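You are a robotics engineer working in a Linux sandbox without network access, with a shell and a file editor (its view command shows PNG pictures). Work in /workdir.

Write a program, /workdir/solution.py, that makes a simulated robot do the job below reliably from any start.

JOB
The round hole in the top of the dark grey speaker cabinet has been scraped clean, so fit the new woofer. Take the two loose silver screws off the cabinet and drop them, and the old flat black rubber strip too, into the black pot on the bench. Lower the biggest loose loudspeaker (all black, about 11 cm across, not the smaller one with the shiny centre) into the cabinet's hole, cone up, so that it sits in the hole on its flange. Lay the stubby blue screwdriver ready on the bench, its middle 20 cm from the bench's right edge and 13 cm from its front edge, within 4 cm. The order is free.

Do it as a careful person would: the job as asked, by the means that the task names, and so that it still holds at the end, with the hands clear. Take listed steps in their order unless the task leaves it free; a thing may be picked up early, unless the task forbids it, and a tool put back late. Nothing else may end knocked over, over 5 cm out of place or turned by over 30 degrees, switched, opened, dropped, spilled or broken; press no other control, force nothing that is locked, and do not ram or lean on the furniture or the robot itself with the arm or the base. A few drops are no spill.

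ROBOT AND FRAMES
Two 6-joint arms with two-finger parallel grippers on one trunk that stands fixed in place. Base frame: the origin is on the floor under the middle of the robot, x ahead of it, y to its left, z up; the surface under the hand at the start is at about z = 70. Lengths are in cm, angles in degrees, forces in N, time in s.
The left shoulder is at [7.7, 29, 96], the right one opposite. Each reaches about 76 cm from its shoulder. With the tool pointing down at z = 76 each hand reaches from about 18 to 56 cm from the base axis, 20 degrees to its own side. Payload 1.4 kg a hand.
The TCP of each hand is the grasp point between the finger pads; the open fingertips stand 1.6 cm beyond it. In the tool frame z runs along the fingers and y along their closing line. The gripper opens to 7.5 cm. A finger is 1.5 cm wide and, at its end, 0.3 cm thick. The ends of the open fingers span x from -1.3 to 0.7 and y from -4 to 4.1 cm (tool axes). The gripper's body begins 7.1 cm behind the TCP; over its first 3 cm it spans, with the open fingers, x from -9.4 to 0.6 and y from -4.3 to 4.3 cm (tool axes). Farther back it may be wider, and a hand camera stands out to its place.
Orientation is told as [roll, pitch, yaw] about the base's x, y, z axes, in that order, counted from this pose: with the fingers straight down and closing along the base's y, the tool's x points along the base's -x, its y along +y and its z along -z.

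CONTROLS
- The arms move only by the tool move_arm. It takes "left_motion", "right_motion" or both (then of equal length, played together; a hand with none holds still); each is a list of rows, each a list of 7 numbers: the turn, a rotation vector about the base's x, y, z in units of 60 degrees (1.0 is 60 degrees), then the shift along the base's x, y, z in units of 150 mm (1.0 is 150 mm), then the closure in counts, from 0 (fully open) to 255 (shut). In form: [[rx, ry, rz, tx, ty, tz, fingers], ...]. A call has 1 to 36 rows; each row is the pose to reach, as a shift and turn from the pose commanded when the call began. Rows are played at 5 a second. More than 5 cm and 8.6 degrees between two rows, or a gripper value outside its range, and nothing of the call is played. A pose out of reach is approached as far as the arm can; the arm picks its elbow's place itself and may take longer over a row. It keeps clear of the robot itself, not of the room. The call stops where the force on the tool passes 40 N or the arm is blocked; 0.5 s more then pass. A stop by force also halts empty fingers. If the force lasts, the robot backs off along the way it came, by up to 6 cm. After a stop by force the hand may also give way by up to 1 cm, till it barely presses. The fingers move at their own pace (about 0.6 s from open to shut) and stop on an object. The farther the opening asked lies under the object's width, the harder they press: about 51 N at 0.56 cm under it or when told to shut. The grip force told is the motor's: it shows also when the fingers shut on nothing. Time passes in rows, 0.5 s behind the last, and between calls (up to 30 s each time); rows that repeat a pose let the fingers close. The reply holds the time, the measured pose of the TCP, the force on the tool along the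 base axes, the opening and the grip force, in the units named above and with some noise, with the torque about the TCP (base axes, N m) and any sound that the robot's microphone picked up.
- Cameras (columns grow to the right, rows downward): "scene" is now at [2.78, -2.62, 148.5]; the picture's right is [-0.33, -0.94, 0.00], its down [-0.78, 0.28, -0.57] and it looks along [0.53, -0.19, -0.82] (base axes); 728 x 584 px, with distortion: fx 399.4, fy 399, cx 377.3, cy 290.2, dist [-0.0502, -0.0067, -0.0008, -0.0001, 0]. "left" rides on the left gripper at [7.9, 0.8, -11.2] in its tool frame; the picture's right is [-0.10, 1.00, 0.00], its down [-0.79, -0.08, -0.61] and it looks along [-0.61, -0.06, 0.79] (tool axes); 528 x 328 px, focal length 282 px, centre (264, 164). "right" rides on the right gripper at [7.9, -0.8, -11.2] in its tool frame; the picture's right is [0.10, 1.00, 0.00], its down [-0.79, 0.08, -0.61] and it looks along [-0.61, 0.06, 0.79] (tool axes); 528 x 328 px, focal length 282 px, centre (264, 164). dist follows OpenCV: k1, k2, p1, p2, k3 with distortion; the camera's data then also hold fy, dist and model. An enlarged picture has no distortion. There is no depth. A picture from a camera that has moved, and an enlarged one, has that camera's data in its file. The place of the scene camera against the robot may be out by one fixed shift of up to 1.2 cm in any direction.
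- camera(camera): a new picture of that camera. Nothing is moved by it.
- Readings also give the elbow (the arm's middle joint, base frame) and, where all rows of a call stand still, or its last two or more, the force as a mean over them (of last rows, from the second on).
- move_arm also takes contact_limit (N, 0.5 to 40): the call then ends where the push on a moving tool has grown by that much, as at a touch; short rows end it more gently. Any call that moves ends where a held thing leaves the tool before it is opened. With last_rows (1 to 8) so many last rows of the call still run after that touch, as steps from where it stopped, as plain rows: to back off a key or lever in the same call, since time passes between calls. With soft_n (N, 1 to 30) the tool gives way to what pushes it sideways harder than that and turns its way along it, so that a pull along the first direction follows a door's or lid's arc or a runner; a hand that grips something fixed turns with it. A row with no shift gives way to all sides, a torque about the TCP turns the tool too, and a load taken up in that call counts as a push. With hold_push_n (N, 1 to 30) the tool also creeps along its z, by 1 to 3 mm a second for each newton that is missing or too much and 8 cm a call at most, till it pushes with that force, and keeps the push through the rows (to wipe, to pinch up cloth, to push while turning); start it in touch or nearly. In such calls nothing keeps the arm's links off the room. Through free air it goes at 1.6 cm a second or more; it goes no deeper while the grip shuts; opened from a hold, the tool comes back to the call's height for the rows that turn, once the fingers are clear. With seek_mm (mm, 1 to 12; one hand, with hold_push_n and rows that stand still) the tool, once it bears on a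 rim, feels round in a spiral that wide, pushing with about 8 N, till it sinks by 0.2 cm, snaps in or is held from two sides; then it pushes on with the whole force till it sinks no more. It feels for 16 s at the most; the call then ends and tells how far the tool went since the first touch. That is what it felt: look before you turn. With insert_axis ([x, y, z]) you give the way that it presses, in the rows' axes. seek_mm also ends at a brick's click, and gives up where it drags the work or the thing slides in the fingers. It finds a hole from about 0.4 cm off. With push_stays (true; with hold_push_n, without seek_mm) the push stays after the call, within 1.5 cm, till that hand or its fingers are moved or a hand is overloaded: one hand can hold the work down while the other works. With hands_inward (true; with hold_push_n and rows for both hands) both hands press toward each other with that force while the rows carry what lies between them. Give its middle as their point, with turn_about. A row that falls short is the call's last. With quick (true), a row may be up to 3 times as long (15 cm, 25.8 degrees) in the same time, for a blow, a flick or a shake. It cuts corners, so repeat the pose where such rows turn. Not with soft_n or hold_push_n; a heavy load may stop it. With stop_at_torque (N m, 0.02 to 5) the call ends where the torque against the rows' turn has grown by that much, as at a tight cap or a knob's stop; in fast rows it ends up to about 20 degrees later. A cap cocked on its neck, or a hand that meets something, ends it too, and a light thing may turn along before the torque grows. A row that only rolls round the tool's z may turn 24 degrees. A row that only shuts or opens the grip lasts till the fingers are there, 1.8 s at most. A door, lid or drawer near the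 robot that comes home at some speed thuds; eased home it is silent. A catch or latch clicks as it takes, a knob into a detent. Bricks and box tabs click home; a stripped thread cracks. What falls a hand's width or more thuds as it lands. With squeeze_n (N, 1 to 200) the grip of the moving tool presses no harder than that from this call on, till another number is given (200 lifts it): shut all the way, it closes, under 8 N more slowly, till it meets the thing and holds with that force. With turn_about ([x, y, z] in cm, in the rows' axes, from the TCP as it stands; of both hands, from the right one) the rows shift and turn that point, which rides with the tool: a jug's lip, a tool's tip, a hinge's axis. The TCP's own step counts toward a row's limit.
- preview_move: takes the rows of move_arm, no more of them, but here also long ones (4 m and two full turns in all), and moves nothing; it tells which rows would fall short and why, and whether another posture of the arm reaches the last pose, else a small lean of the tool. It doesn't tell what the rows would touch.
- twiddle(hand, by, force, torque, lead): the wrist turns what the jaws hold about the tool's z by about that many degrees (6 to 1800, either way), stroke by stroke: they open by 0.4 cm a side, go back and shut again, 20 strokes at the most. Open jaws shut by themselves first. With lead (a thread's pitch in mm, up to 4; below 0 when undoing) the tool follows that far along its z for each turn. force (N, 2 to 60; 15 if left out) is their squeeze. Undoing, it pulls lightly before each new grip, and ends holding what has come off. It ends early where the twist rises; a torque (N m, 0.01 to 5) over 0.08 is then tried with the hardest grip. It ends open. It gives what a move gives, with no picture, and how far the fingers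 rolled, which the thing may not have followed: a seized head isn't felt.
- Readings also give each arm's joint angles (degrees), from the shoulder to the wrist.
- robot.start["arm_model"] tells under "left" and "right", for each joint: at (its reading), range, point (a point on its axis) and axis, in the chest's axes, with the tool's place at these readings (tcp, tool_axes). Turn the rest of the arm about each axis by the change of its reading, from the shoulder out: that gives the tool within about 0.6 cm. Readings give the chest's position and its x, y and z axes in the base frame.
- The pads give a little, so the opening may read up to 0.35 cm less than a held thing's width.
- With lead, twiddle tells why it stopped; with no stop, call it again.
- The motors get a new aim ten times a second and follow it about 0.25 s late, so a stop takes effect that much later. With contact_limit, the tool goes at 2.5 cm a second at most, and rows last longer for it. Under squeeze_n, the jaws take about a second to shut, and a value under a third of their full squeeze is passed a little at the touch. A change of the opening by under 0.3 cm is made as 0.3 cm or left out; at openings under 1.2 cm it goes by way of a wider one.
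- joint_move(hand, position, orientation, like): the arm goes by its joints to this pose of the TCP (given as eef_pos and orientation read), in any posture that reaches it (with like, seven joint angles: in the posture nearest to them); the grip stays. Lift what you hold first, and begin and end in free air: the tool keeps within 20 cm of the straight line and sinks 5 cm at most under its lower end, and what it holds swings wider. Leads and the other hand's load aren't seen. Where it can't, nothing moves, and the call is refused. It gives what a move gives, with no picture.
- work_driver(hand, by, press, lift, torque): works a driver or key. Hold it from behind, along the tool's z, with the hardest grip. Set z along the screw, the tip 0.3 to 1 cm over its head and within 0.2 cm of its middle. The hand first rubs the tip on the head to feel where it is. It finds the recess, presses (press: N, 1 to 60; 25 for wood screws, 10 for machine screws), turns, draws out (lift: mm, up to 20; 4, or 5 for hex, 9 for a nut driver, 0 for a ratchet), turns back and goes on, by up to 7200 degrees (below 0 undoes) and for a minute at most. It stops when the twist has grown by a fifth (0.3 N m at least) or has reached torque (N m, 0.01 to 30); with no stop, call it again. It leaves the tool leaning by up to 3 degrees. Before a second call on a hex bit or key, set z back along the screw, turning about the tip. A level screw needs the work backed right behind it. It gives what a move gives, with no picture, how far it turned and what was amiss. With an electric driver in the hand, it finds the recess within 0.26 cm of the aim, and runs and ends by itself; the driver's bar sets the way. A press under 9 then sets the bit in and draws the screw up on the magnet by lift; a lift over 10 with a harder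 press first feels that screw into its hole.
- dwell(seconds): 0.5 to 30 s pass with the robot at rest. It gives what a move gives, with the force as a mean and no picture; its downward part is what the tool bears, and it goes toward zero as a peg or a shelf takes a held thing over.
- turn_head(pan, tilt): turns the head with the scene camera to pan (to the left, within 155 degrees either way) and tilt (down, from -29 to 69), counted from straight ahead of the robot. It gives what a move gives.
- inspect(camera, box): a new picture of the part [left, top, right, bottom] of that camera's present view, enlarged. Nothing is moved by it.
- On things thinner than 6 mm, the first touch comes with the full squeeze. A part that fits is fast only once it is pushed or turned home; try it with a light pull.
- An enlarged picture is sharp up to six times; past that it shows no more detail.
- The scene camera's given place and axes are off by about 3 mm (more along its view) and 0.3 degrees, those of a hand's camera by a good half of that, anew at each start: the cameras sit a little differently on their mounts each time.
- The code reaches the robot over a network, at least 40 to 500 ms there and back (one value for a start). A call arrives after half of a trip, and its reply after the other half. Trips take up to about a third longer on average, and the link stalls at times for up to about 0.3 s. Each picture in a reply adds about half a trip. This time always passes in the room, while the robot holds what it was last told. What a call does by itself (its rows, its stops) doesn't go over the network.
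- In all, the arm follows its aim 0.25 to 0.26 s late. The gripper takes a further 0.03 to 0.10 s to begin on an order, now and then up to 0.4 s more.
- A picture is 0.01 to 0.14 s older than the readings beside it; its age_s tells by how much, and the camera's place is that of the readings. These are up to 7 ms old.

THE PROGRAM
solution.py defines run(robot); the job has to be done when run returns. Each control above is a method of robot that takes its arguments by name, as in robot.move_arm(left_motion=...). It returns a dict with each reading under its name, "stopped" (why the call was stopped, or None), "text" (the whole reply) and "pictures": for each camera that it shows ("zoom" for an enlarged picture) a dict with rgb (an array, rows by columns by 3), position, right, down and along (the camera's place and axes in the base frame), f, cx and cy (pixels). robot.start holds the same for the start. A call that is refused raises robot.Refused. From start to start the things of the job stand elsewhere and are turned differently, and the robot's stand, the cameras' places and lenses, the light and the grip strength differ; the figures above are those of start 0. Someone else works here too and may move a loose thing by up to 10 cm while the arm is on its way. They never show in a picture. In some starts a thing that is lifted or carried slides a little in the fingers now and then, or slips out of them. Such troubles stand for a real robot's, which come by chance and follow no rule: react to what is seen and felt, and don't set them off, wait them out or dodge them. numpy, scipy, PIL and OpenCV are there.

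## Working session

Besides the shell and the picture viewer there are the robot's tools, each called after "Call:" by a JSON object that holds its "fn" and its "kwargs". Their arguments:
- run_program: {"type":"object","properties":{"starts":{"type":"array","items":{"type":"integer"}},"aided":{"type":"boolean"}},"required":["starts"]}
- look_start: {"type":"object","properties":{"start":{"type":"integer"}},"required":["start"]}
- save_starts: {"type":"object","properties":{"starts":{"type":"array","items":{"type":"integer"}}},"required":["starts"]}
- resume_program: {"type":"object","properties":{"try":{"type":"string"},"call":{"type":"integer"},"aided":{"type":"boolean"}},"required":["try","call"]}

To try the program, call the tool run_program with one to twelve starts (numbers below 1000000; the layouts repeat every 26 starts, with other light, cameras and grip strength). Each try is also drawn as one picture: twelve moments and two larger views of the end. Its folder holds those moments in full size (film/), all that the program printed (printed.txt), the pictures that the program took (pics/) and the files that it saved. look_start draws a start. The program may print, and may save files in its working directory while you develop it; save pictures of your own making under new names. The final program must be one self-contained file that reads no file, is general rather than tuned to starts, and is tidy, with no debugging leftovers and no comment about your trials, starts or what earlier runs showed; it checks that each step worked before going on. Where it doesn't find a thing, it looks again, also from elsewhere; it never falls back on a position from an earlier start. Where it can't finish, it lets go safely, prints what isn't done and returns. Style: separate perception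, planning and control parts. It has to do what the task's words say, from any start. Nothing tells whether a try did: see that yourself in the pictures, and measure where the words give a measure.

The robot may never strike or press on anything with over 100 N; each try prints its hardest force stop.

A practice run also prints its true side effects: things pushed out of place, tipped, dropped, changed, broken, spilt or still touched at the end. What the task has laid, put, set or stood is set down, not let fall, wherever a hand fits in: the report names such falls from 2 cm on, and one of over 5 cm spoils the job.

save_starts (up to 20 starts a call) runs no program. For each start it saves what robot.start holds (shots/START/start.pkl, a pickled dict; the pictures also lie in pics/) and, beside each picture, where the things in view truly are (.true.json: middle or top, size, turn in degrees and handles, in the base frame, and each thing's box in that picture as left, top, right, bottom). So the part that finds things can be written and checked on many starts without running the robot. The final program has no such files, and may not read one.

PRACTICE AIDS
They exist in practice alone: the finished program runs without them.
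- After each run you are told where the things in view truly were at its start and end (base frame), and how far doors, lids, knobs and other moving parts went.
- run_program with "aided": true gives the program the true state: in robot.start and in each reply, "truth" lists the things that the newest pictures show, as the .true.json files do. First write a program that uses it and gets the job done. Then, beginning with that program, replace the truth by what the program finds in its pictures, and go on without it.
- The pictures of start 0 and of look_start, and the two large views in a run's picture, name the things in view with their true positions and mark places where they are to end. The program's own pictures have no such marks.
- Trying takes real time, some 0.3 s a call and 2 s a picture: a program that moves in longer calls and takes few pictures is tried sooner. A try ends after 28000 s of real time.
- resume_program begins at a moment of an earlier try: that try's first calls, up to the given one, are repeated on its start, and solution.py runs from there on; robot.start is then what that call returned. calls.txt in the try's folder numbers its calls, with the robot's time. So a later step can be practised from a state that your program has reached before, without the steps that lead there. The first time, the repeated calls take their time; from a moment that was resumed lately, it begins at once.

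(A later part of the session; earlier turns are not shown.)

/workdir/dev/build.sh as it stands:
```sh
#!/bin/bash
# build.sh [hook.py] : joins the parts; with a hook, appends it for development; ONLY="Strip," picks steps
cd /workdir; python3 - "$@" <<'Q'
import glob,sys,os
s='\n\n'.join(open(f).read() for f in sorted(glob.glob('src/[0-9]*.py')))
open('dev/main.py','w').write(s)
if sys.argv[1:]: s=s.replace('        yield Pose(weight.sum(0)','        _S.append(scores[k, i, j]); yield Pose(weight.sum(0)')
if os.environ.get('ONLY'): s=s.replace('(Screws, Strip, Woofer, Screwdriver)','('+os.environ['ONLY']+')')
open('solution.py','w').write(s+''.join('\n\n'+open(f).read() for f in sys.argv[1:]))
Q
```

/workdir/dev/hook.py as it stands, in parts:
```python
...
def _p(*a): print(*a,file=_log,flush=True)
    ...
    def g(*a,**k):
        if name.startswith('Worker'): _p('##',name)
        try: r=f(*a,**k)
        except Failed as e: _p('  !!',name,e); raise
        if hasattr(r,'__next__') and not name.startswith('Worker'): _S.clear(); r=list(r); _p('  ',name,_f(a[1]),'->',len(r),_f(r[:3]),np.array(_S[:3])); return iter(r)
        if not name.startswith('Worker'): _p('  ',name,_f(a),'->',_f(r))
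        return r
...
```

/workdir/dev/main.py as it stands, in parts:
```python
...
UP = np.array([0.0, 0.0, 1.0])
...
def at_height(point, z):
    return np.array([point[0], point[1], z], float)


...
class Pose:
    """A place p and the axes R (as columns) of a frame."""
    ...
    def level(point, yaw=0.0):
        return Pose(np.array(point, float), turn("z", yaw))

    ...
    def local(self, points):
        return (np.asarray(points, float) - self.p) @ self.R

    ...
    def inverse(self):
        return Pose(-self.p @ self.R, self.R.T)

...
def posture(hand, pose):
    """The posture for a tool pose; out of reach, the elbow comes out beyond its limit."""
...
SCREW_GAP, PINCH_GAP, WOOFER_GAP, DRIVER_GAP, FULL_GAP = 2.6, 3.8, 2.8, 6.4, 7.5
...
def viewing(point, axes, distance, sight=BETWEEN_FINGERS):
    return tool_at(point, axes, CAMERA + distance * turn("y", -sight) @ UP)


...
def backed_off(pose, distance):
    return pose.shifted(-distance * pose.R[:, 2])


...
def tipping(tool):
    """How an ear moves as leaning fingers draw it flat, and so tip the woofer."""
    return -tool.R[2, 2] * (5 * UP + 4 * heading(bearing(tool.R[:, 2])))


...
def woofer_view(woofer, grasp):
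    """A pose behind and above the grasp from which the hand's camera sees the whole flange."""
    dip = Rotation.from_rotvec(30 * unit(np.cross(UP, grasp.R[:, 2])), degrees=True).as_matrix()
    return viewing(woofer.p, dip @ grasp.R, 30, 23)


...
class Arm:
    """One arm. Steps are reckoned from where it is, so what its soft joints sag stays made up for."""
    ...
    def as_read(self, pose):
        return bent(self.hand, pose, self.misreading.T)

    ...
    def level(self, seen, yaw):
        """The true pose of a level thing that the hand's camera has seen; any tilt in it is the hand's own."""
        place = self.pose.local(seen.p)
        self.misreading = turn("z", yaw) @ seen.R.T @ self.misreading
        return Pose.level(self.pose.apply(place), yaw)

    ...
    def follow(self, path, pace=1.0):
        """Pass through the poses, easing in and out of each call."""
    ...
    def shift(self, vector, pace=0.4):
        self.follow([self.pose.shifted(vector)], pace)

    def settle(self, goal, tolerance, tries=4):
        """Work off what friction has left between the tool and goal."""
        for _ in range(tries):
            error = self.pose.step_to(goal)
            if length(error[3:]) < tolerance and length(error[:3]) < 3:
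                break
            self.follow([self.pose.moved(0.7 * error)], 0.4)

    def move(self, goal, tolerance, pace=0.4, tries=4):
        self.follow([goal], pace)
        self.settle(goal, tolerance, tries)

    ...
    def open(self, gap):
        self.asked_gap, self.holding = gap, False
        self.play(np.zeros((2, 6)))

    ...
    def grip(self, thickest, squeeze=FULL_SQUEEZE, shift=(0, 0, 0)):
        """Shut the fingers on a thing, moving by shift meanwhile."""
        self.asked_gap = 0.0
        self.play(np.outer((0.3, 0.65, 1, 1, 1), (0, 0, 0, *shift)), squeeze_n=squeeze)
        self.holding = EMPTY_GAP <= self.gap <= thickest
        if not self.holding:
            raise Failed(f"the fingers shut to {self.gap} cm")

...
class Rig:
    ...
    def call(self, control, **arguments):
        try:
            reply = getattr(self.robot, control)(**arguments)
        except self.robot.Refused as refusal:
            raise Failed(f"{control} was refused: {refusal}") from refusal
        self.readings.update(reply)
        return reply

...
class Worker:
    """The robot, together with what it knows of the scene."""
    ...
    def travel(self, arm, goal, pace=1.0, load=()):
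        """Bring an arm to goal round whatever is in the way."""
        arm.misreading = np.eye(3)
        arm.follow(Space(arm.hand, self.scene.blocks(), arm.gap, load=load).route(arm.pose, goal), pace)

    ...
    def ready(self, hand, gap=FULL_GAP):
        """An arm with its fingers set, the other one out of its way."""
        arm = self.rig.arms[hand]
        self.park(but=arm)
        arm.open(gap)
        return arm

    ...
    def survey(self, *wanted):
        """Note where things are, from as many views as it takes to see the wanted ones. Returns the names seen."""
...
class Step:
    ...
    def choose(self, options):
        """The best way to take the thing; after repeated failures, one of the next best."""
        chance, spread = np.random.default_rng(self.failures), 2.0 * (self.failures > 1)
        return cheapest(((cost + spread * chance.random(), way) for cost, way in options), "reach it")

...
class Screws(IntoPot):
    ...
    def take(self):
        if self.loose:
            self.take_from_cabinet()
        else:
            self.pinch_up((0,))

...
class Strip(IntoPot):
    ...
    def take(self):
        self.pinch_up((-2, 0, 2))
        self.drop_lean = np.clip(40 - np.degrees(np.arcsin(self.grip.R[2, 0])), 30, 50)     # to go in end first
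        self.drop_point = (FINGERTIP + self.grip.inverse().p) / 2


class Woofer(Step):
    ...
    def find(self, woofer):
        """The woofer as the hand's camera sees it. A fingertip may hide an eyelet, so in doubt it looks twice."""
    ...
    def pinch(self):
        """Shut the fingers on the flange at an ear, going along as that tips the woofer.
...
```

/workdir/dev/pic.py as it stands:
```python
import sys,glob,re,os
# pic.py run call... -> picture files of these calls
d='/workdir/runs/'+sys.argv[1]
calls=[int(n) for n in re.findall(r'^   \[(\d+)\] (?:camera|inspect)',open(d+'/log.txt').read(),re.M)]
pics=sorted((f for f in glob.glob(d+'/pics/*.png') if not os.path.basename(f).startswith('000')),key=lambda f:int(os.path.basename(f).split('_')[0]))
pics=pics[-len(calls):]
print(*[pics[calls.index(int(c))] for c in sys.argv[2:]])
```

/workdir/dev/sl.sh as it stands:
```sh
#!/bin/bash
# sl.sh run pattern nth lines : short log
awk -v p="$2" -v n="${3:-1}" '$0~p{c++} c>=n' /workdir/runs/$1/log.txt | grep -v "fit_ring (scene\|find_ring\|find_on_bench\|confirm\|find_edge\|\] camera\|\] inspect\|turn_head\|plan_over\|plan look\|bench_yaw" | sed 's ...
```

```bash
cd /workdir; for a in "314 1" "316 1" "316 2" "319 1"; do set -- $a; echo $1; bash dev/sl.sh 052_start$1 "Woofer.take" $2 14 110 | sed -n '6,/!!/p' | grep -v "TRUE\|!!"; done; cat dev/gp.py | head -20; cat dev/x6.py | head -20
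```

```text
314
 [104] r 2r [0. 0. 0.] -> [24.15 -16.58 90.18] az-92/22 F [-0.9, -0.1, 1.1] gap 2.81 
 [105] r 15r [8.76 -1.69 -13.33] -> [31.96 -17.15 76.83] az-97/50 F [-4.4, -3.1, 1.1] gap 2.81 
 [106] r 9r [0.12 -2.29 -1.46] -> [31.77 -19.65 74.93] az-97/51 F [1.6, 2.4, -1.1] gap 2.81 
 [107] r 2r [0. 0. 0.] -> [31.9 -19.79 75.24] az-96/51 F [0.4, -0.2, 0.1] gap 1.28 stopped in row 1 (right han
316
 fit_woofer (left <[40.77 0.75 74.8] y19 t0.0> 3.00) -> <[41.44 -0.5 74.95] y17 t0.4>
 [106] l 2r [0. 0. 0.] -> [40.26 7.32 89.31] az-50/19 F [-0.2, 0.4, 0.5] gap 2.74 
 [107] l 17r [-2.48 0.25 -12.85] -> [37.83 7.09 76.55] az-51/49 F [0.9, -1.1, 2.6] gap 2.74 
 [108] l 3r [0.14 -0.18 0.65] -> [37.8 7.13 76.75] az-51/50 F [-0.5, -1.0, -2.1] gap 2.74 
 [109] l 3r [0.2 -0.16 0.39] -> [37.89 7.06 76.98] az-52/50 F [-1.1, 1.0, -6.3] gap 2.74 
 [110] l 9r [1.23 -1.81 -2.36] -> [39.46 5.14 75.4] az-51/50 F [-1.0, 1.7, 2.7] gap 2.74 
 [111] l 2r [0. 0. 0.] -> [39.67 5.12 75.52] az-51/51 F [-1.1, 1.4, 2.3] gap 1.29 
 [112] l 5r [1.61 -1.96 3.17] -> [41.02 3.76 77.54] az-50/49 F [-0.7, 0.5, -0.6] gap 0.0 stopped in row 4 (lef
316
 [115] l 25r [5.81 36.76 13.15] -> [44.86 42.76 96.23] az9/44 F [0.2, 0.2, -2.2] gap 1.0 
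 [116] l 25r [-30.02 9.39 7.89] -> [14.87 52.41 104.43] az69/22 F [1.7, 1.4, 0.0] gap 1.0 
 fit_woofer (scene <[42.13 -1.49 74.8] y0 t0.0> 0.30) -> <[42.15 -1.52 74.8] y-9 t0.1>
## Woofer.take
 plan reach it (10.71 (left <[-6.26 -0.1 0.33] y-110 t130.0> -20 -90 [0. 0. 1.]))
 [123] l 2r [0. 0. 0.] -> [14.86 52.38 104.53] az70/22 F [-0.3, 1.3, -0.4] gap 7.51 
 [124] l 34r [20.48 -54.65 -15.06] -> [35.18 -1.92 89.79] az-25/19 F [-2.3, 1.8, -1.2] gap 7.51 
 fit_woofer (left <[42.15 -1.52 74.8] y-9 t0.0> 3.00) -> <[42.53 -3.07 74.99] y-10 t0.5>
319
 [150] l 2r [0. 0. 0.] -> [26.5 0.25 90.19] az-121/19 F [0.7, -0.3, 1.2] gap 2.81 
 [151] l 14r [5.16 0.84 -12.84] -> [32.21 0.32 77.43] az-116/49 F [-3.1, 0.0, 1.5] gap 2.81 
 [152] l 9r [-1.13 -2.45 -1.91] -> [31.43 -1.98 75.69] az-115/50 F [-0.3, 0.6, 1.9] gap 2.81 
 [153] l 2r [0. 0. 0.] -> [31.46 -2.03 75.48] az-115/50 F [-0.2, 0.2, 0.6] gap 1.44 
 [154] l 5r [-1.09 -2.32 3.2] -> [30.02 -4.31 78.16] az-116/51 F [3.4, -0.3, -1.6] gap 0.0 squeeze_n
import sys,glob,re,subprocess,cv2,numpy as np
ims=[]
for d in sorted(sum((glob.glob('/workdir/runs/'+a) for a in sys.argv[1:]),[])):
    L=open(d+'/log.txt').read()
    for n,pose,gap in re.findall(r'\[(\d+)\] . 5r .*?(az\S+) .*gap (\S+) .*squeeze_n',L)[:4]:
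        f=subprocess.check_output(['python3','/workdir/dev/pic.py',d.split('/')[-1],str(int(n)-1)],text=True).strip()
        i=cv2.resize(cv2.imread(f),(300,186),interpolation=cv2.INTER_AREA); i=(255*(i/255.)**.8).astype(np.uint8)
        cv2.putText(i,f"{d.split('start')[1]}:{n} {pose} {gap}",(4,180),0,.5,(0,0,255),1); ims.append(i)
while len(ims)%5: ims.append(ims[0]*0)
cv2.imwrite('/tmp/m.png',np.vstack([np.hstack(ims[k:k+5]) for k in range(0,len(ims),5)]))
_g=Arm.grip
def _grip(self,*a,**k):
    self.rig.call('inspect',camera=self.hand,box=[190,85,340,178]); _g(self,*a,**k)
Arm.grip=_grip
```

```bash
cd /workdir; cat > dev/x9.py <<'E'
_pn=Woofer.pinch
def _pinch(self):
    self.rig.call('inspect',camera=self.arm.hand,box=[170,75,360,193]); _p('PIC',_n[0])
    try: _pn(self); self.arm.shift(3*UP)
    except Failed as e: print(e)
    self.rig.call('inspect',camera=self.arm.hand,box=[170,75,360,193]); _p('PIC',_n[0])
    raise SystemExit
Woofer.pinch=_pinch
_g=Arm.grip
def _grip(self,*a,**k):
    if 'shift' in k: self.rig.call('inspect',camera=self.hand,box=[170,75,360,193]); _p('PIC',_n[0])
    _g(self,*a,**k)
Arm.grip=_grip
E
cat > dev/gp2.py <<'E'
import sys,glob,re,subprocess,cv2,numpy as np
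ims=[]; C=int(sys.argv[2]); W=1440//C
for d in sorted(glob.glob('/workdir/runs/'+sys.argv[1])):
    L=open(d+'/log.txt').read()
    for m in re.finditer(r'PIC (\d+)',L):
        pose,gap=re.findall(r'(az\S+) .*gap (\S+)',L[:m.start()])[-1]
        f=subprocess.check_output(['python3','/workdir/dev/pic.py',d.split('/')[-1],m[1]],text=True).strip()
        i=cv2.resize(cv2.imread(f),(W,W*62//100),interpolation=cv2.INTER_AREA); i=(255*(i/255.)**.7).astype(np.uint8)
        cv2.putText(i,f"{d.split('start')[1]} {pose} {gap}",(4,14),0,.5,(0,0,255),1); ims.append(i)
while len(ims)%C: ims.append(ims[0]*0)
cv2.imwrite('/tmp/m.png',np.vstack([np.hstack(ims[k:k+C]) for k in range(0,len(ims),C)]))
E
ONLY="Woofer," bash dev/build.sh dev/hook.py dev/x9.py
```

```text
(no output)
```

Call:
{"fn": "run_program", "kwargs": {"starts": [316,319,312], "aided": true}}

```text
start 316: the program ran to its end; ended at 79 s after 25 calls; force stops 0; side effects: new woofer is still touched; picture: runs/053_start316/film.png
truly, at the start (base frame, cm): black rubber strip middle [28.3, 14.1, 70.1], turned 75.0 degrees; new four-inch woofer middle [41.4, -0.1, 72.4], turned 154.0 degrees; round woofer hole top [68.8, -3.7, 82.3], turned -54.0 degrees; stubby screwdriver middle [45.9, -14.3, 71.6], turned -91.0 degrees; repair bench top top [61.5, 39.8, 70.0], turned -90.0 degrees; low black pot middle [47.5, 15.9, 74.3], turned 123.0 degrees; iron socket switch middle [27.2, -5.0, 61.1], turned to -12.0 degrees (shut -12.0, open 12.0); right bench drawer middle [42.5, 23.0, 59.7], slid to 0.0 (shut 0.0, open 28.0)
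truly, at the end (base frame, cm): black rubber strip middle [28.3, 14.1, 70.1], turned 75.0 degrees; new four-inch woofer middle [40.3, 0.4, 74.0], turned 157.0 degrees; round woofer hole top [68.8, -3.7, 82.3], turned -54.0 degrees; stubby screwdriver middle [45.9, -14.3, 71.6], turned -91.0 degrees; repair bench top top [61.5, 39.8, 70.0], turned -90.0 degrees; low black pot middle [47.5, 15.9, 74.3], turned 123.0 degrees; pink repair ticket middle [59.0, 1.2, 70.1], its own corners [[60.1, 4.8, 70.0], [55.3, 1.2, 70.0], [57.9, -2.4, 70.0], [62.7, 1.1, 70.0]], 100% lying open; iron socket switch middle [27.2, -5.0, 61.1], turned to -12.0 degrees (shut -12.0, open 12.0); right bench drawer middle [42.5, 23.0, 59.7], slid to 0.0 (shut 0.0, open 28.0); subwoofer cabinet middle [70.7, -2.3, 80.8], turned -54.0 degrees; black speaker wire middle [70.9, 10.8, 72.4]; red speaker wire middle [70.9, 10.4, 72.3]; terminal tag middle [66.4, 26.8, 75.1], turned -40.0 degrees; three-inch woofer middle [69.9, 29.4, 76.7], turned -78.0 degrees; amplifier board middle [65.6, 34.7, 76.6], turned -90.0 degrees; square speaker box middle [70.5, 30.3, 72.6], turned -90.0 degrees
truly, parts that move: iron socket switch turns from -12 (shut) to 12 (open) degrees: -12 at the start, -12 to -12 on the way, -12 at the end; right bench drawer slides from 0 (shut) to 280 (open) mm: 0 at the start, 0 to 0 on the way, 0 at the end; radio volume knob turns from 0 (shut) to 270 (open) degrees: 0 at the start, 0 to 0 on the way, 0 at the end; radio tuning knob turns from 0 (shut) to 270 (open) degrees: 0 at the start, 0 to 0 on the way, 0 at the end; radio tone knob turns from 0 (shut) to 270 (open) degrees: 0 at the start, 0 to 0 on the way, 0 at the end; radio mode slider slides from 0 (shut) to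 12 (open) mm: 0 at the start, 0 to 0 on the way, 0 at the end
CUT

start 319: the program ran to its end; ended at 53 s after 21 calls; force stops 0; side effects: new woofer is still touched; picture: runs/053_start319/film.png
truly, at the start (base frame, cm): black rubber strip middle [22.7, 11.7, 70.1], turned -10.0 degrees; black pot top [37.7, 17.5, 70.4], turned 36.0 degrees; new four-inch woofer middle [28.0, -6.1, 72.4], turned -91.0 degrees; round woofer hole top [58.8, -8.7, 82.3], turned -54.0 degrees; stubby screwdriver middle [38.5, -18.1, 71.6], turned -27.0 degrees; repair bench top top [51.5, 34.8, 70.0], turned -90.0 degrees; low black pot middle [37.7, 17.5, 74.3], turned 36.0 degrees; pink repair ticket middle [49.0, -3.8, 70.1], its own corners [[50.1, -0.2, 70.0], [45.3, -3.8, 70.0], [47.9, -7.4, 70.0], [52.7, -3.9, 70.0]], 100% lying open; subwoofer cabinet middle [60.7, -7.3, 80.8], turned -54.0 degrees; terminal tag middle [56.4, 21.8, 75.1], turned -40.0 degrees; amplifier board middle [55.6, 29.7, 76.6], turned -90.0 degrees; three-inch woofer middle [59.9, 24.4, 76.7], turned -78.0 degrees
truly, at the end (base frame, cm): black rubber strip middle [22.7, 11.7, 70.1], turned -10.0 degrees; black pot top [37.7, 17.5, 70.4], turned 36.0 degrees; new four-inch woofer middle [27.4, -6.2, 73.9], turned -84.0 degrees; round woofer hole top [58.8, -8.7, 82.3], turned -54.0 degrees; stubby screwdriver middle [38.5, -18.1, 71.6], turned -27.0 degrees; pink repair ticket middle [49.0, -3.8, 70.1], its own corners [[50.1, -0.2, 70.0], [45.3, -3.8, 70.0], [47.9, -7.4, 70.0], [52.7, -3.9, 70.0]], 100% lying open; low black pot middle [37.7, 17.5, 74.3], turned 36.0 degrees; subwoofer cabinet middle [60.7, -7.3, 80.8], turned -54.0 degrees; red speaker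 wire middle [60.9, 5.4, 72.3]; black speaker wire middle [60.9, 5.8, 72.4]; black flat screwdriver middle [68.3, -22.6, 72.9], turned -83.0 degrees; three-inch woofer middle [59.9, 24.4, 76.7], turned -78.0 degrees; square speaker box middle [60.5, 25.3, 72.6], turned -90.0 degrees
CUT

start 312: the program ran to its end; ended at 57 s after 22 calls; force stops 0; side effects: new woofer is still touched; picture: runs/053_start312/film.png
truly, at the start (base frame, cm): black rubber strip middle [35.0, 5.2, 70.1], turned -161.0 degrees; new four-inch woofer middle [30.4, -7.2, 72.4], turned 78.0 degrees; round woofer hole top [63.8, -8.7, 82.3], turned -54.0 degrees; stubby screwdriver middle [41.0, -18.2, 71.6], turned -98.0 degrees; repair bench top top [56.5, 34.8, 70.0], turned -90.0 degrees; low black pot middle [50.0, 16.3, 74.3], turned 85.0 degrees; pink repair ticket middle [54.0, -3.8, 70.1], its own corners [[55.1, -0.2, 70.0], [50.3, -3.8, 70.0], [52.9, -7.4, 70.0], [57.7, -3.9, 70.0]], 100% lying open; subwoofer cabinet middle [65.7, -7.3, 80.8], turned -54.0 degrees; right bench drawer middle [37.5, 18.0, 59.7], slid to 0.0 (shut 0.0, open 28.0)
truly, at the end (base frame, cm): black rubber strip middle [35.0, 5.2, 70.1], turned -161.0 degrees; new four-inch woofer middle [29.8, -7.4, 73.9], turned 81.0 degrees; round woofer hole top [63.8, -8.7, 82.3], turned -54.0 degrees; stubby screwdriver middle [41.0, -18.2, 71.6], turned -98.0 degrees; pink repair ticket middle [54.0, -3.8, 70.1], its own corners [[55.1, -0.2, 70.0], [50.3, -3.8, 70.0], [52.9, -7.4, 70.0], [57.7, -3.9, 70.0]], 100% lying open; low black pot middle [50.0, 16.3, 74.3], turned 85.0 degrees; right bench drawer middle [37.5, 18.0, 59.7], slid to 0.0 (shut 0.0, open 28.0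); subwoofer cabinet middle [65.7, -7.3, 80.8], turned -54.0 degrees; red speaker wire middle [65.9, 5.4, 72.3]; black speaker wire middle [65.9, 5.8, 72.4]; black flat screwdriver middle [73.3, -22.6, 72.9], turned -83.0 degrees; three-inch woofer middle [64.9, 24.4, 76.7], turned -78.0 degrees; square speaker box middle [65.5, 25.3, 72.6], turned -90.0 degrees
truly, parts that move: right bench drawer slides from 0 (shut) to 280 (open) mm: 0 at the start, 0 to 0 on the way, 0 at the end
CUT
```

```bash
cd /workdir; python dev/gp2.py "053*" 3
```

```text
(no output)
```

View /tmp/m.png

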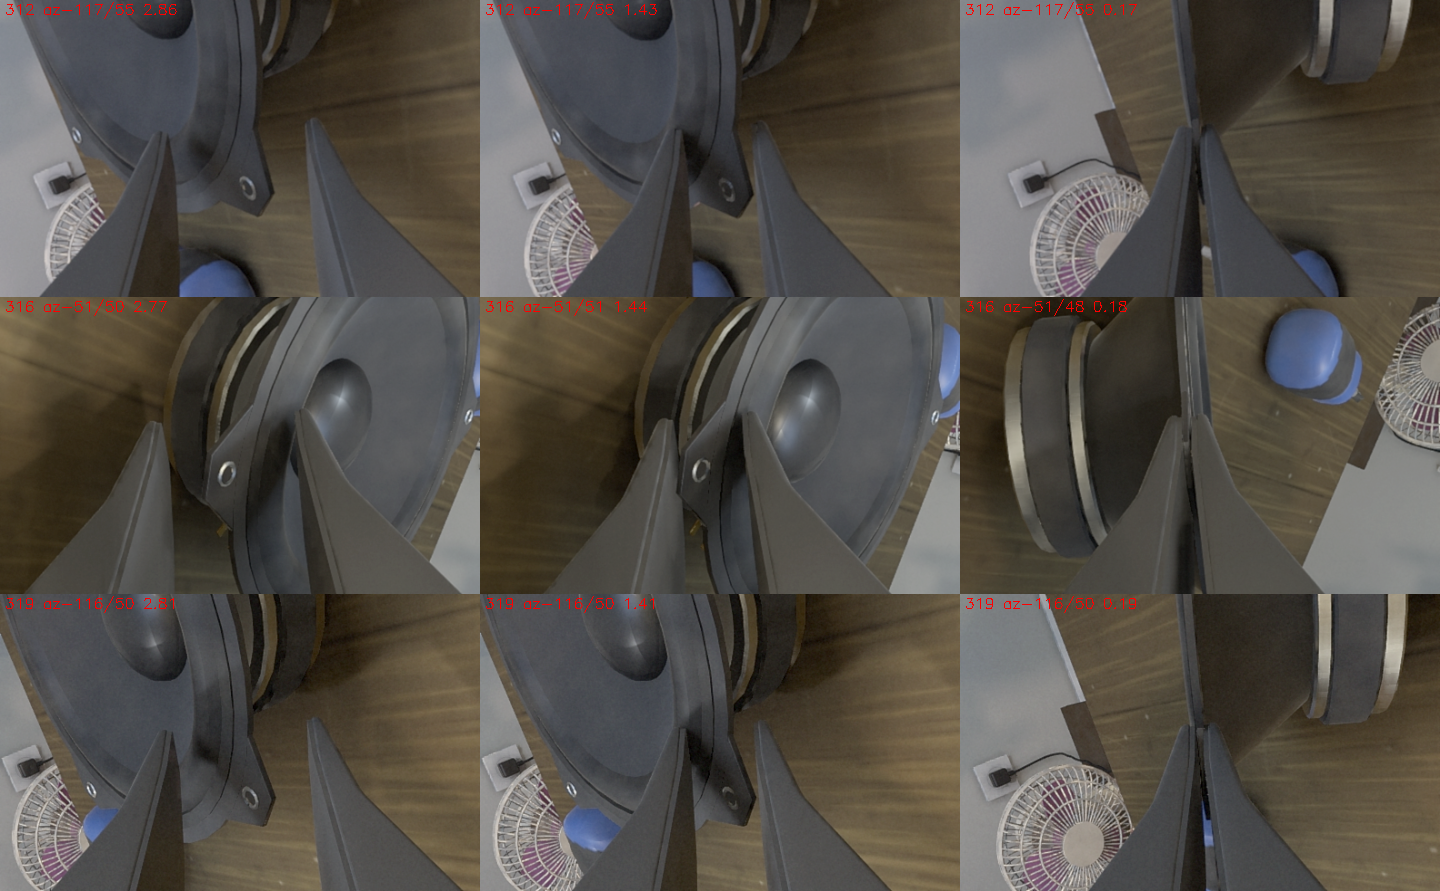

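```bash
cd /workdir; cat > dev/x10.py <<'E'
_mode=[0]; MODES='ABCABCABCABC'
class _Done(Exception): pass
def _pinch(self):
    arm=self.arm; m=_mode[0]; g=[]
    try:
        if m=='A':
            arm.open(1.4); arm.grip(WOOFER_GAP,shift=tipping(arm.pose))
        else:
            arm.grip(WOOFER_GAP,{'B':9,'C':16}[m]); g.append(arm.gap); arm.shift(tipping(arm.pose),.2); g.append(arm.gap); arm.grip(WOOFER_GAP)
        g.append(arm.gap)
    except Failed as e: g.append('X'+str(e)[-9:])
    raise _Done(' '.join(map(str,g)))
Woofer.pinch=_pinch
_wo=woofer_options
def woofer_options(scene,w):
    return [(c+3*abs(o[1].tilt-130),o) for c,o in _wo(scene,w,range(-30,31,10))]
seating_options=lambda *a:[]
def run(robot):
    w=Worker(robot); s=Woofer(w); w.survey('cabinet','woofer'); out=[]
    for m in MODES:
        _mode[0]=m
        try: s.take()
        except _Done as e: out.append(f'{m}{s.arm.hand[0]}{180-s.grip.tilt:.0f}/{s.skew} {e}'.replace('0.','.'))
        except Failed as e: out.append('F')
        arm=s.arm
        with suppress(Failed):
            if arm.holding: arm.open(arm.gap+.7)
        with suppress(Failed): arm.shift(-tipping(arm.pose),.3); arm.open(3)
        with suppress(Failed): arm.follow([backed_off(arm.pose,7)])
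        t=[t for t in w.rig.call('camera',camera=arm.hand)['truth'] if 'four-inch' in t['name']]
        if not t or t[0]['tilt']>10: break
        w.scene.poses['woofer']=Pose.level(at_height(t[0]['centre'],74.8),t[0]['yaw']+45)
    print(' | '.join(sorted(out)))
E
ONLY="Woofer," bash dev/build.sh dev/hook.py dev/x10.py
```

```text
(no output)
```

Call:
{"fn": "run_program", "kwargs": {"starts": [316,319,172], "aided": true}}

```text
start 316: the program ran to its end; ended at 411 s after 186 calls; force stops 0; side effects: none; picture: runs/054_start316/film.png
truly, at the start (base frame, cm): black rubber strip middle [28.3, 14.1, 70.1], turned 75.0 degrees; new four-inch woofer middle [41.4, -0.1, 72.4], turned 154.0 degrees; round woofer hole top [68.8, -3.7, 82.3], turned -54.0 degrees; stubby screwdriver middle [45.9, -14.3, 71.6], turned -91.0 degrees; repair bench top top [61.5, 39.8, 70.0], turned -90.0 degrees; low black pot middle [47.5, 15.9, 74.3], turned 123.0 degrees; iron socket switch middle [27.2, -5.0, 61.1], turned to -12.0 degrees (shut -12.0, open 12.0); right bench drawer middle [42.5, 23.0, 59.7], slid to 0.0 (shut 0.0, open 28.0)
truly, at the end (base frame, cm): black pot top [47.5, 15.9, 70.4], turned 123.0 degrees; old screw middle [70.7, 5.2, 87.6], turned -90.0 degrees; old screw middle [66.2, 3.2, 87.6], turned -90.0 degrees; new four-inch woofer middle [41.9, 1.3, 72.4], turned 159.0 degrees; round woofer hole top [68.8, -3.7, 82.3], turned -54.0 degrees; stubby screwdriver middle [45.9, -14.3, 71.6], turned -91.0 degrees; repair bench top top [61.5, 39.8, 70.0], turned -90.0 degrees; iron socket switch middle [27.2, -5.0, 61.1], turned to -12.0 degrees (shut -12.0, open 12.0); low black pot middle [47.5, 15.9, 74.3],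 turned 123.0 degrees; pink repair ticket middle [59.0, 1.2, 70.1], its own corners [[60.1, 4.8, 70.0], [55.3, 1.2, 70.0], [57.9, -2.4, 70.0], [62.7, 1.1, 70.0]], 100% lying open; right bench drawer middle [42.5, 23.0, 59.7], slid to 0.0 (shut 0.0, open 28.0); subwoofer cabinet middle [70.7, -2.3, 80.8], turned -54.0 degrees; red speaker wire middle [70.9, 10.4, 72.3]; black speaker wire middle [70.9, 10.8, 72.4]
truly, parts that move: iron socket switch turns from -12 (shut) to 12 (open) degrees: -12 at the start, -12 to -12 on the way, -12 at the end; right bench drawer slides from 0 (shut) to 280 (open) mm: 0 at the start, 0 to 0 on the way, 0 at the end
Al50/0 .33 | Al50/0 .33 | Al50/10 .33 | Ar50/0 .18 | Bl50/0 1.7 1.0 .96 | Bl50/0 1.78 .7 .7 | Bl50/10 1.78 .55 .37 | Bl50/10 1.96 1.15 1.07 | Cl50/0 1.44 .26 .22 | Cl50/0 1.52 .37 .37 | Cl50/0 1.7 1.04 1.0 | Cl50/10 1.52 .41 .26

start 319: the program ran to its end; ended at 395 s after 173 calls; force stops 0; side effects: none; picture: runs/054_start319/film.png
truly, at the start (base frame, cm): black rubber strip middle [22.7, 11.7, 70.1], turned -10.0 degrees; black pot top [37.7, 17.5, 70.4], turned 36.0 degrees; new four-inch woofer middle [28.0, -6.1, 72.4], turned -91.0 degrees; round woofer hole top [58.8, -8.7, 82.3], turned -54.0 degrees; stubby screwdriver middle [38.5, -18.1, 71.6], turned -27.0 degrees; repair bench top top [51.5, 34.8, 70.0], turned -90.0 degrees; low black pot middle [37.7, 17.5, 74.3], turned 36.0 degrees; pink repair ticket middle [49.0, -3.8, 70.1], its own corners [[50.1, -0.2, 70.0], [45.3, -3.8, 70.0], [47.9, -7.4, 70.0], [52.7, -3.9, 70.0]], 100% lying open; subwoofer cabinet middle [60.7, -7.3, 80.8], turned -54.0 degrees; terminal tag middle [56.4, 21.8, 75.1], turned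 -40.0 degrees; amplifier board middle [55.6, 29.7, 76.6], turned -90.0 degrees; three-inch woofer middle [59.9, 24.4, 76.7], turned -78.0 degrees
truly, at the end (base frame, cm): black rubber strip middle [22.7, 11.7, 70.1], turned -10.0 degrees; black pot top [37.7, 17.5, 70.4], turned 36.0 degrees; new four-inch woofer middle [25.1, -16.2, 72.4], turned -91.0 degrees; round woofer hole top [58.8, -8.7, 82.3], turned -54.0 degrees; stubby screwdriver middle [38.9, -19.1, 71.6], turned -21.0 degrees; repair bench top top [51.5, 34.8, 70.0], turned -90.0 degrees; soldering iron plug middle [35.0, -25.9, 61.2], turned 0.0 degrees; pink repair ticket middle [49.0, -3.8, 70.1], its own corners [[50.1, -0.2, 70.0], [45.3, -3.8, 70.0], [47.9, -7.4, 70.0], [52.7, -3.9, 70.0]], 100% lying open; black flat screwdriver middle [68.3, -22.6, 72.9], turned -83.0 degrees; subwoofer cabinet middle [60.7, -7.3, 80.8], turned -54.0 degrees; soldering iron cord middle [56.5, -27.7, 46.3]; red speaker wire middle [60.9, 5.4, 72.3]; low black pot middle [37.7, 17.5, 74.3], turned 36.0 degrees; black speaker wire middle [60.9, 5.8, 72.4]
truly, parts that move: radio volume knob turns from 0 (shut) to 270 (open) degrees: 0 at the start, 0 to 0 on the way, 0 at the end; radio tuning knob turns from 0 (shut) to 270 (open) degrees: 0 at the start, 0 to 0 on the way, 0 at the end; radio tone knob turns from 0 (shut) to 270 (open) degrees: 0 at the start, 0 to 0 on the way, 0 at the end; right bench drawer slides from 0 (shut) to 280 (open) mm: 0 at the start, 0 to 0 on the way, 0 at the end
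Al50/-10 Xto .0 cm | Al50/0 Xto .0 cm | Al50/20 Xsured one | Ar50/-10 Xto .0 cm | Bl50/-10 Xsured one | Br50/-10 Xsured one | Br50/-10 Xto .0 cm | Br50/-20 1.37 .53 .53 | Cl50/-10 Xsured one | Cr50/-10 1.41 .3 .27 | Cr50/-20 1.33 .19 .19 | Cr50/-20 Xsured one

start 172: the program ran to its end; ended at 417 s after 168 calls; force stops 0; side effects: none; picture: runs/054_start172/film.png
truly, at the start (base frame, cm): black rubber strip middle [31.3, 19.2, 70.1], turned -64.0 degrees; black pot top [44.4, 13.8, 70.4], turned -77.0 degrees; new four-inch woofer middle [35.0, -7.1, 72.4], turned -165.0 degrees; round woofer hole top [58.8, -8.7, 82.3], turned -54.0 degrees; stubby screwdriver middle [36.3, -18.2, 71.6], turned -178.0 degrees; repair bench top top [51.5, 34.8, 70.0], turned -90.0 degrees; low black pot middle [44.4, 13.8, 74.3], turned -77.0 degrees; terminal tag middle [56.4, 21.8, 75.1], turned -40.0 degrees; pink repair ticket middle [49.0, -3.8, 70.1], its own corners [[50.1, -0.2, 70.0], [45.3, -3.8, 70.0], [47.9, -7.4, 70.0], [52.7, -3.9, 70.0]], 100% lying open; subwoofer cabinet middle [60.7, -7.3, 80.8], turned -54.0 degrees; amplifier board middle [55.6, 29.7, 76.6], turned -90.0 degrees; three-inch woofer middle [59.9, 24.4, 76.7], turned -78.0 degrees; short cream wire middle [60.9, 20.1, 75.1], turned -90.0 degrees; radio volume knob middle [54.1, 41.0, 80.6], turned to 0.0 degrees (shut 0.0, open 270.0); black speaker wire middle [60.9, 5.8, 72.4]; radio tuning knob middle [54.1, 43.3, 80.6], turned to 0.0 degrees (shut 0.0, open 270.0)
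truly, at the end (base frame, cm): black rubber strip middle [31.3, 19.2, 70.1], turned -64.0 degrees; black pot top [44.4, 13.8, 70.4], turned -77.0 degrees; new four-inch woofer middle [38.9, 0.6, 72.4], turned -136.0 degrees; round woofer hole top [58.8, -8.7, 82.3], turned -54.0 degrees; stubby screwdriver middle [35.4, -18.8, 71.6], turned 176.0 degrees; repair bench top top [51.5, 34.8, 70.0], turned -90.0 degrees; pink repair ticket middle [49.0, -3.8, 70.1], its own corners [[50.1, -0.2, 70.0], [45.3, -3.8, 70.0], [47.9, -7.4, 70.0], [52.7, -3.9, 70.0]], 100% lying open; subwoofer cabinet middle [60.7, -7.3, 80.8], turned -54.0 degrees; low black pot middle [44.4, 13.8, 74.3], turned -77.0 degrees; red speaker wire middle [60.9, 5.4, 72.3]; black speaker wire middle [60.9, 5.8, 72.4]; black flat screwdriver middle [68.3, -22.6, 72.9], turned -83.0 degrees; terminal tag middle [56.4, 21.8, 75.1], turned -40.0 degrees; short cream wire middle [60.9, 20.1, 75.1], turned -90.0 degrees; three-inch woofer middle [59.9, 24.4, 76.7], turned -78.0 degrees; square speaker box middle [60.5, 25.3, 72.6], turned -90.0 degrees
truly, parts that move: radio volume knob turns from 0 (shut) to 270 (open) degrees: 0 at the start, 0 to 0 on the way, 0 at the end; radio tuning knob turns from 0 (shut) to 270 (open) degrees: 0 at the start, 0 to 0 on the way, 0 at the end
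Ar50/-30 .2 | Ar50/-30 Xsured one | Ar50/0 Xto .0 cm | Ar50/20 Xto .0 cm | Br50/-10 Xto .0 cm | Br50/-20 Xto .0 cm | Br50/-30 1.57 .34 .34 | Br50/0 Xo .03 cm | Cr50/-20 Xto .0 cm | Cr50/-30 1.18 .28 .28 | Cr50/-30 1.26 .2 .2 | Cr50/0 .06 .06 .06
```

```bash
cd /workdir; cat > dev/x11.py <<'E'
MODES='ACACACAC'
def _take(self):
    woofer = self.origin = self.scene.poses[self.name]
    hand, self.grip, self.skew, self.roll, lift = self.choose(woofer_options(self.scene, woofer))
    arm = self.arm = self.worker.ready(hand); G=woofer@self.grip; gs=[]; w=woofer
    for k in range(3):
        self.worker.travel(arm, woofer_view(woofer, G) if k==0 else viewing(w.p,G.R,(30,24)[k-1],23))
        try: seen=self.find(woofer)
        except Failed: gs.append(None); continue
        g = arm.level(seen, woofer.yaw) @ self.grip; grasp=Pose(arm.as_read(g).p, g.R); w=grasp@self.grip.inverse()
        gs.append((grasp.p,Rotation.from_matrix(arm.misreading).as_rotvec(degrees=True)@G.R))
    sg=np.array([1,np.sign(G.R[2,1]),1])
    _p('EST',hand[0],posture(hand,G).round(),*[None if g is None else f'{((g[0]-grasp.p)@G.R*sg).round(1)}M{g[1].round(1)}' for g in gs])
    arm.open(WOOFER_GAP)
    self.worker.travel(arm, backed_off(grasp, 3), 0.6)
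    arm.settle(backed_off(grasp, 3), 0.3)
    arm.move(grasp, 0.3, pace=0.2, tries=2)
    _p('EST at',(grasp.local(arm.pose.p)*sg).round(1))
    self.rig.call('inspect',camera=self.arm.hand,box=[170,75,360,193]); _p('PIC',_n[0])
    self.pinch()
Woofer.take=_take
E
ONLY="Woofer," bash dev/build.sh dev/hook.py dev/x10.py dev/x11.py
```

```text
(no output)
```

Call:
{"fn": "run_program", "kwargs": {"starts": [319,172], "aided": true}}

```text
start 319: the program ran to its end; ended at 317 s after 158 calls; force stops 0; side effects: none; picture: runs/055_start319/film.png
truly, at the start (base frame, cm): black rubber strip middle [22.7, 11.7, 70.1], turned -10.0 degrees; black pot top [37.7, 17.5, 70.4], turned 36.0 degrees; new four-inch woofer middle [28.0, -6.1, 72.4], turned -91.0 degrees; round woofer hole top [58.8, -8.7, 82.3], turned -54.0 degrees; stubby screwdriver middle [38.5, -18.1, 71.6], turned -27.0 degrees; repair bench top top [51.5, 34.8, 70.0], turned -90.0 degrees; low black pot middle [37.7, 17.5, 74.3], turned 36.0 degrees; pink repair ticket middle [49.0, -3.8, 70.1], its own corners [[50.1, -0.2, 70.0], [45.3, -3.8, 70.0], [47.9, -7.4, 70.0], [52.7, -3.9, 70.0]], 100% lying open; subwoofer cabinet middle [60.7, -7.3, 80.8], turned -54.0 degrees; terminal tag middle [56.4, 21.8, 75.1], turned -40.0 degrees; amplifier board middle [55.6, 29.7, 76.6], turned -90.0 degrees; three-inch woofer middle [59.9, 24.4, 76.7], turned -78.0 degrees
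truly, at the end (base frame, cm): black rubber strip middle [22.7, 11.7, 70.1], turned -10.0 degrees; black pot top [37.8, 17.8, 70.4], turned 39.0 degrees; new four-inch woofer middle [21.9, -12.9, 72.4], turned -97.0 degrees; round woofer hole top [58.8, -8.7, 82.3], turned -54.0 degrees; stubby screwdriver middle [38.5, -18.1, 71.6], turned -27.0 degrees; repair bench top top [51.5, 34.8, 70.0], turned -90.0 degrees; soldering iron plug middle [35.0, -25.9, 61.2], turned 0.0 degrees; pink repair ticket middle [49.0, -3.8, 70.1], its own corners [[50.1, -0.2, 70.0], [45.3, -3.8, 70.0], [47.9, -7.4, 70.0], [52.7, -3.9, 70.0]], 100% lying open; black flat screwdriver middle [68.3, -22.6, 72.9], turned -83.0 degrees; subwoofer cabinet middle [60.7, -7.3, 80.8], turned -54.0 degrees; soldering iron cord middle [56.5, -27.7, 46.3]; red speaker wire middle [60.9, 5.4, 72.3]; black speaker wire middle [60.9, 5.8, 72.4]; low black pot middle [37.8, 17.8, 74.3], turned 39.0 degrees
truly, parts that move: radio volume knob turns from 0 (shut) to 270 (open) degrees: 0 at the start, 0 to 0 on the way, 0 at the end; right bench drawer slides from 0 (shut) to 280 (open) mm: 0 at the start, 0 to 0 on the way, 0 at the end; radio tuning knob turns from 0 (shut) to 270 (open) degrees: 0 at the start, 0 to 0 on the way, 0 at the end; radio tone knob turns from 0 (shut) to 270 (open) degrees: 0 at the start, 0 to 0 on the way, 0 at the end
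Al50/10 Xsured one | Al50/20 .19 | Ar50/-20 .23 | Ar50/0 Xsured one | Cl50/20 Xsured one | Cl50/20 Xto .0 cm | Cr50/-10 Xsured one | Cr50/-20 1.25 .3 .3

start 172: the program ran to its end; ended at 354 s after 158 calls; force stops 0; side effects: none; picture: runs/055_start172/film.png
truly, at the start (base frame, cm): black rubber strip middle [31.3, 19.2, 70.1], turned -64.0 degrees; black pot top [44.4, 13.8, 70.4], turned -77.0 degrees; new four-inch woofer middle [35.0, -7.1, 72.4], turned -165.0 degrees; round woofer hole top [58.8, -8.7, 82.3], turned -54.0 degrees; stubby screwdriver middle [36.3, -18.2, 71.6], turned -178.0 degrees; repair bench top top [51.5, 34.8, 70.0], turned -90.0 degrees; low black pot middle [44.4, 13.8, 74.3], turned -77.0 degrees; terminal tag middle [56.4, 21.8, 75.1], turned -40.0 degrees; pink repair ticket middle [49.0, -3.8, 70.1], its own corners [[50.1, -0.2, 70.0], [45.3, -3.8, 70.0], [47.9, -7.4, 70.0], [52.7, -3.9, 70.0]], 100% lying open; subwoofer cabinet middle [60.7, -7.3, 80.8], turned -54.0 degrees; amplifier board middle [55.6, 29.7, 76.6], turned -90.0 degrees; three-inch woofer middle [59.9, 24.4, 76.7], turned -78.0 degrees; short cream wire middle [60.9, 20.1, 75.1], turned -90.0 degrees; radio volume knob middle [54.1, 41.0, 80.6], turned to 0.0 degrees (shut 0.0, open 270.0); black speaker wire middle [60.9, 5.8, 72.4]; radio tuning knob middle [54.1, 43.3, 80.6], turned to 0.0 degrees (shut 0.0, open 270.0)
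truly, at the end (base frame, cm): black rubber strip middle [31.3, 19.2, 70.1], turned -64.0 degrees; black pot top [44.4, 13.8, 70.4], turned -77.0 degrees; old screw middle [60.7, 0.2, 87.6], turned -90.0 degrees; old screw middle [56.2, -1.8, 87.6], turned -90.0 degrees; new four-inch woofer middle [40.7, -2.3, 72.4], turned 135.0 degrees; round woofer hole top [58.8, -8.7, 82.3], turned -54.0 degrees; stubby screwdriver middle [36.3, -18.2, 71.6], turned -178.0 degrees; repair bench top top [51.5, 34.8, 70.0], turned -90.0 degrees; low black pot middle [44.4, 13.8, 74.3], turned -77.0 degrees; pink repair ticket middle [49.0, -3.8, 70.1], its own corners [[50.1, -0.2, 70.0], [45.3, -3.8, 70.0], [47.9, -7.4, 70.0], [52.7, -3.9, 70.0]], 100% lying open; subwoofer cabinet middle [60.7, -7.3, 80.8], turned -54.0 degrees; black speaker wire middle [60.9, 5.8, 72.4]; red speaker wire middle [60.9, 5.4, 72.3]; terminal tag middle [56.4, 21.8, 75.1], turned -40.0 degrees; three-inch woofer middle [59.9, 24.4, 76.7], turned -78.0 degrees; amplifier board middle [55.6, 29.7, 76.6], turned -90.0 degrees
truly, parts that move: radio volume knob turns from 0 (shut) to 270 (open) degrees: 0 at the start, 0 to 0 on the way, 0 at the end; radio tuning knob turns from 0 (shut) to 270 (open) degrees: 0 at the start, 0 to 0 on the way, 0 at the end; radio tone knob turns from 0 (shut) to 270 (open) degrees: 0 at the start, 0 to 0 on the way, 0 at the end; radio mode slider slides from 0 (shut) to 12 (open) mm: 0 at the start, 0 to 0 on the way, 0 at the end
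Al50/30 .59 | Ar50/20 Xsured one | Ar50/20 Xsured one | Ar50/20 Xto .0 cm | Cl50/20 Xto .0 cm | Cr50/-20 1.4 .62 .62 | Cr50/20 1.4 .39 .39 | Cr50/20 Xsured one
```

```bash
cd /workdir; grep -h "EST\|squeeze_n" runs/055*/log.txt | sed 's/.* gap \([0-9.]*\) .*/g\1/; s/  */ /g; s/\[ /[/g; s/ \]/]/g; s/0\././g' | tr '\n' ' ' | sed 's/EST at/at/g; s/EST/\n/g'; python dev/gp2.py "055*" 4
```

```text
 r [7. 37. 14. -16. 47. 25.] [.8 .5 -.2]M[.6 -.9 5.4] [-. -.1 -.3]M[-.9 1. 5.5] [. . .]M[-.5 .9 5.6] at [.1 -.2 .1] g.0 
 r [14. 38. 142. -3. 42. 41.] [1.1 .6 -.2]M[.9 -1.2 5.7] [-. . -.2]M[-.6 1.4 6.1] [. . .]M[-. .8 5.9] at [.1 . .] g.08 
 r [19. 39. 146. -44. 34. 55.] [.9 .6 -.2]M[1.5 -.8 4.8] [-.1 . -.2]M[.7 1.9 5.1] [. . .]M[1.3 1.5 5.3] at [.2 -.1 .1] 
 r [2. 39. 146. -45. 33. 56.] [1.1 .5 -.4]M[1.7 -.6 4.9] [-.1 . -.3]M[.6 1.8 5.1] [. . .]M[.9 1.5 5.3] at [.1 .2 -.1] g1.4 g.39 
 r [21. 39. 146. -46. 32. 58.] [1.1 .5 -.3]M[1.6 -.9 5.] [-.2 -. -.2]M[.9 1.6 5.2] [. . .]M[.9 1.3 5.3] at [-. -. .] g.0 
 l [-38. 41. 15. -6. -11. 10.] [.9 .2 -.]M[-.8 .1 4.2] [-.1 .2 .1]M[-.3 2.1 3.8] [. . .]M[-.5 1.3 3.5] at [. -.3 -.] g.0 
 l [-37. 42. 143. -53. -14. 102.] [1.5 . -.3]M[-.5 .1 4.8] [.2 .1 -.1]M[-.2 1.6 3.9] [. . .]M[-.1 1.8 3.5] at [-.1 -.2 .] g.59 
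 r [63. 56. 92. 29. -5. -3.] [-.4 .2 .2]M[-1.3 3.8 2.] [-. -.2 -.2]M[-.6 1.8 2.5] [. -. .]M[-1.1 1.4 2.] at [.2 -.2 .1] g1.4 g.62 
 l [-33. 55. 94. 23. -5. -1.] [.2 .3 -.3]M[-.8 .5 -2.6] [.1 -.3 -.2]M[.3 1. -2.3] [. -. .]M[. .9 -2.6] at [.1 . .] g.19 
 r [13. 46. 115. 24. 5. -5.] [-.2 . -.2]M[.3 -.2 -.] [-.1 -.2 -.3]M[.4 -.9 -.7] [. . .]M[-.2 -.4 -.4] at [-.3 -.1 .1] g1.25 g.3 
 l [-32. 61. 8. 44. -5. 8.] [.2 .1 -.2]M[-.5 .4 -2.9] [.1 -.3 -.3]M[.1 .4 -2.2] [. -. .]M[.3 .2 -2.4] at [-. .1 .1] 
 l [-32. 56. 92. 28. -5. -5.] [.3 .2 -.3]M[-.9 .6 -2.9] [.1 -.2 -.2]M[.4 .6 -2.2] [. -. .]M[-.2 .3 -2.6] at [-.2 .1 -.] g.0 
 r [2. 46. 116. 41. 46. -31.] [-.1 .1 -.1]M[-. -.3 -.4] [.1 -.1 -.2]M[.5 -.5 -.8] [. . .]M[.2 -1. -.6] at [.1 .1 .] g.23 
 l [-43. 54. 99. 6. -46. -28.] [.4 .3 -.3]M[-1.6 .6 -2.5] [-.2 -.1 -.2]M[-.4 1.2 -2.4] [. -. .]M[-.9 1. -2.5] at [-. . .] g.0 
 r [4. 49. 112. 51. 4. -45.] [.1 -.2 -.1]M[.6 -.7 .3] [-. -.3 -.1]M[.9 -.8 -.2] [. . .]M[.1 -.7 -.4] at [-. .1 -.] 
 r [2. 47. 117. 44. 43. -38.] [-.1 -.2 -.2]M[.3 -.9 -.2] [.1 -. -.2]M[-.2 -.8 -.5] [. . .]M[.1 -1.1 -.3] at [-.1 -. .1] g.08 
```

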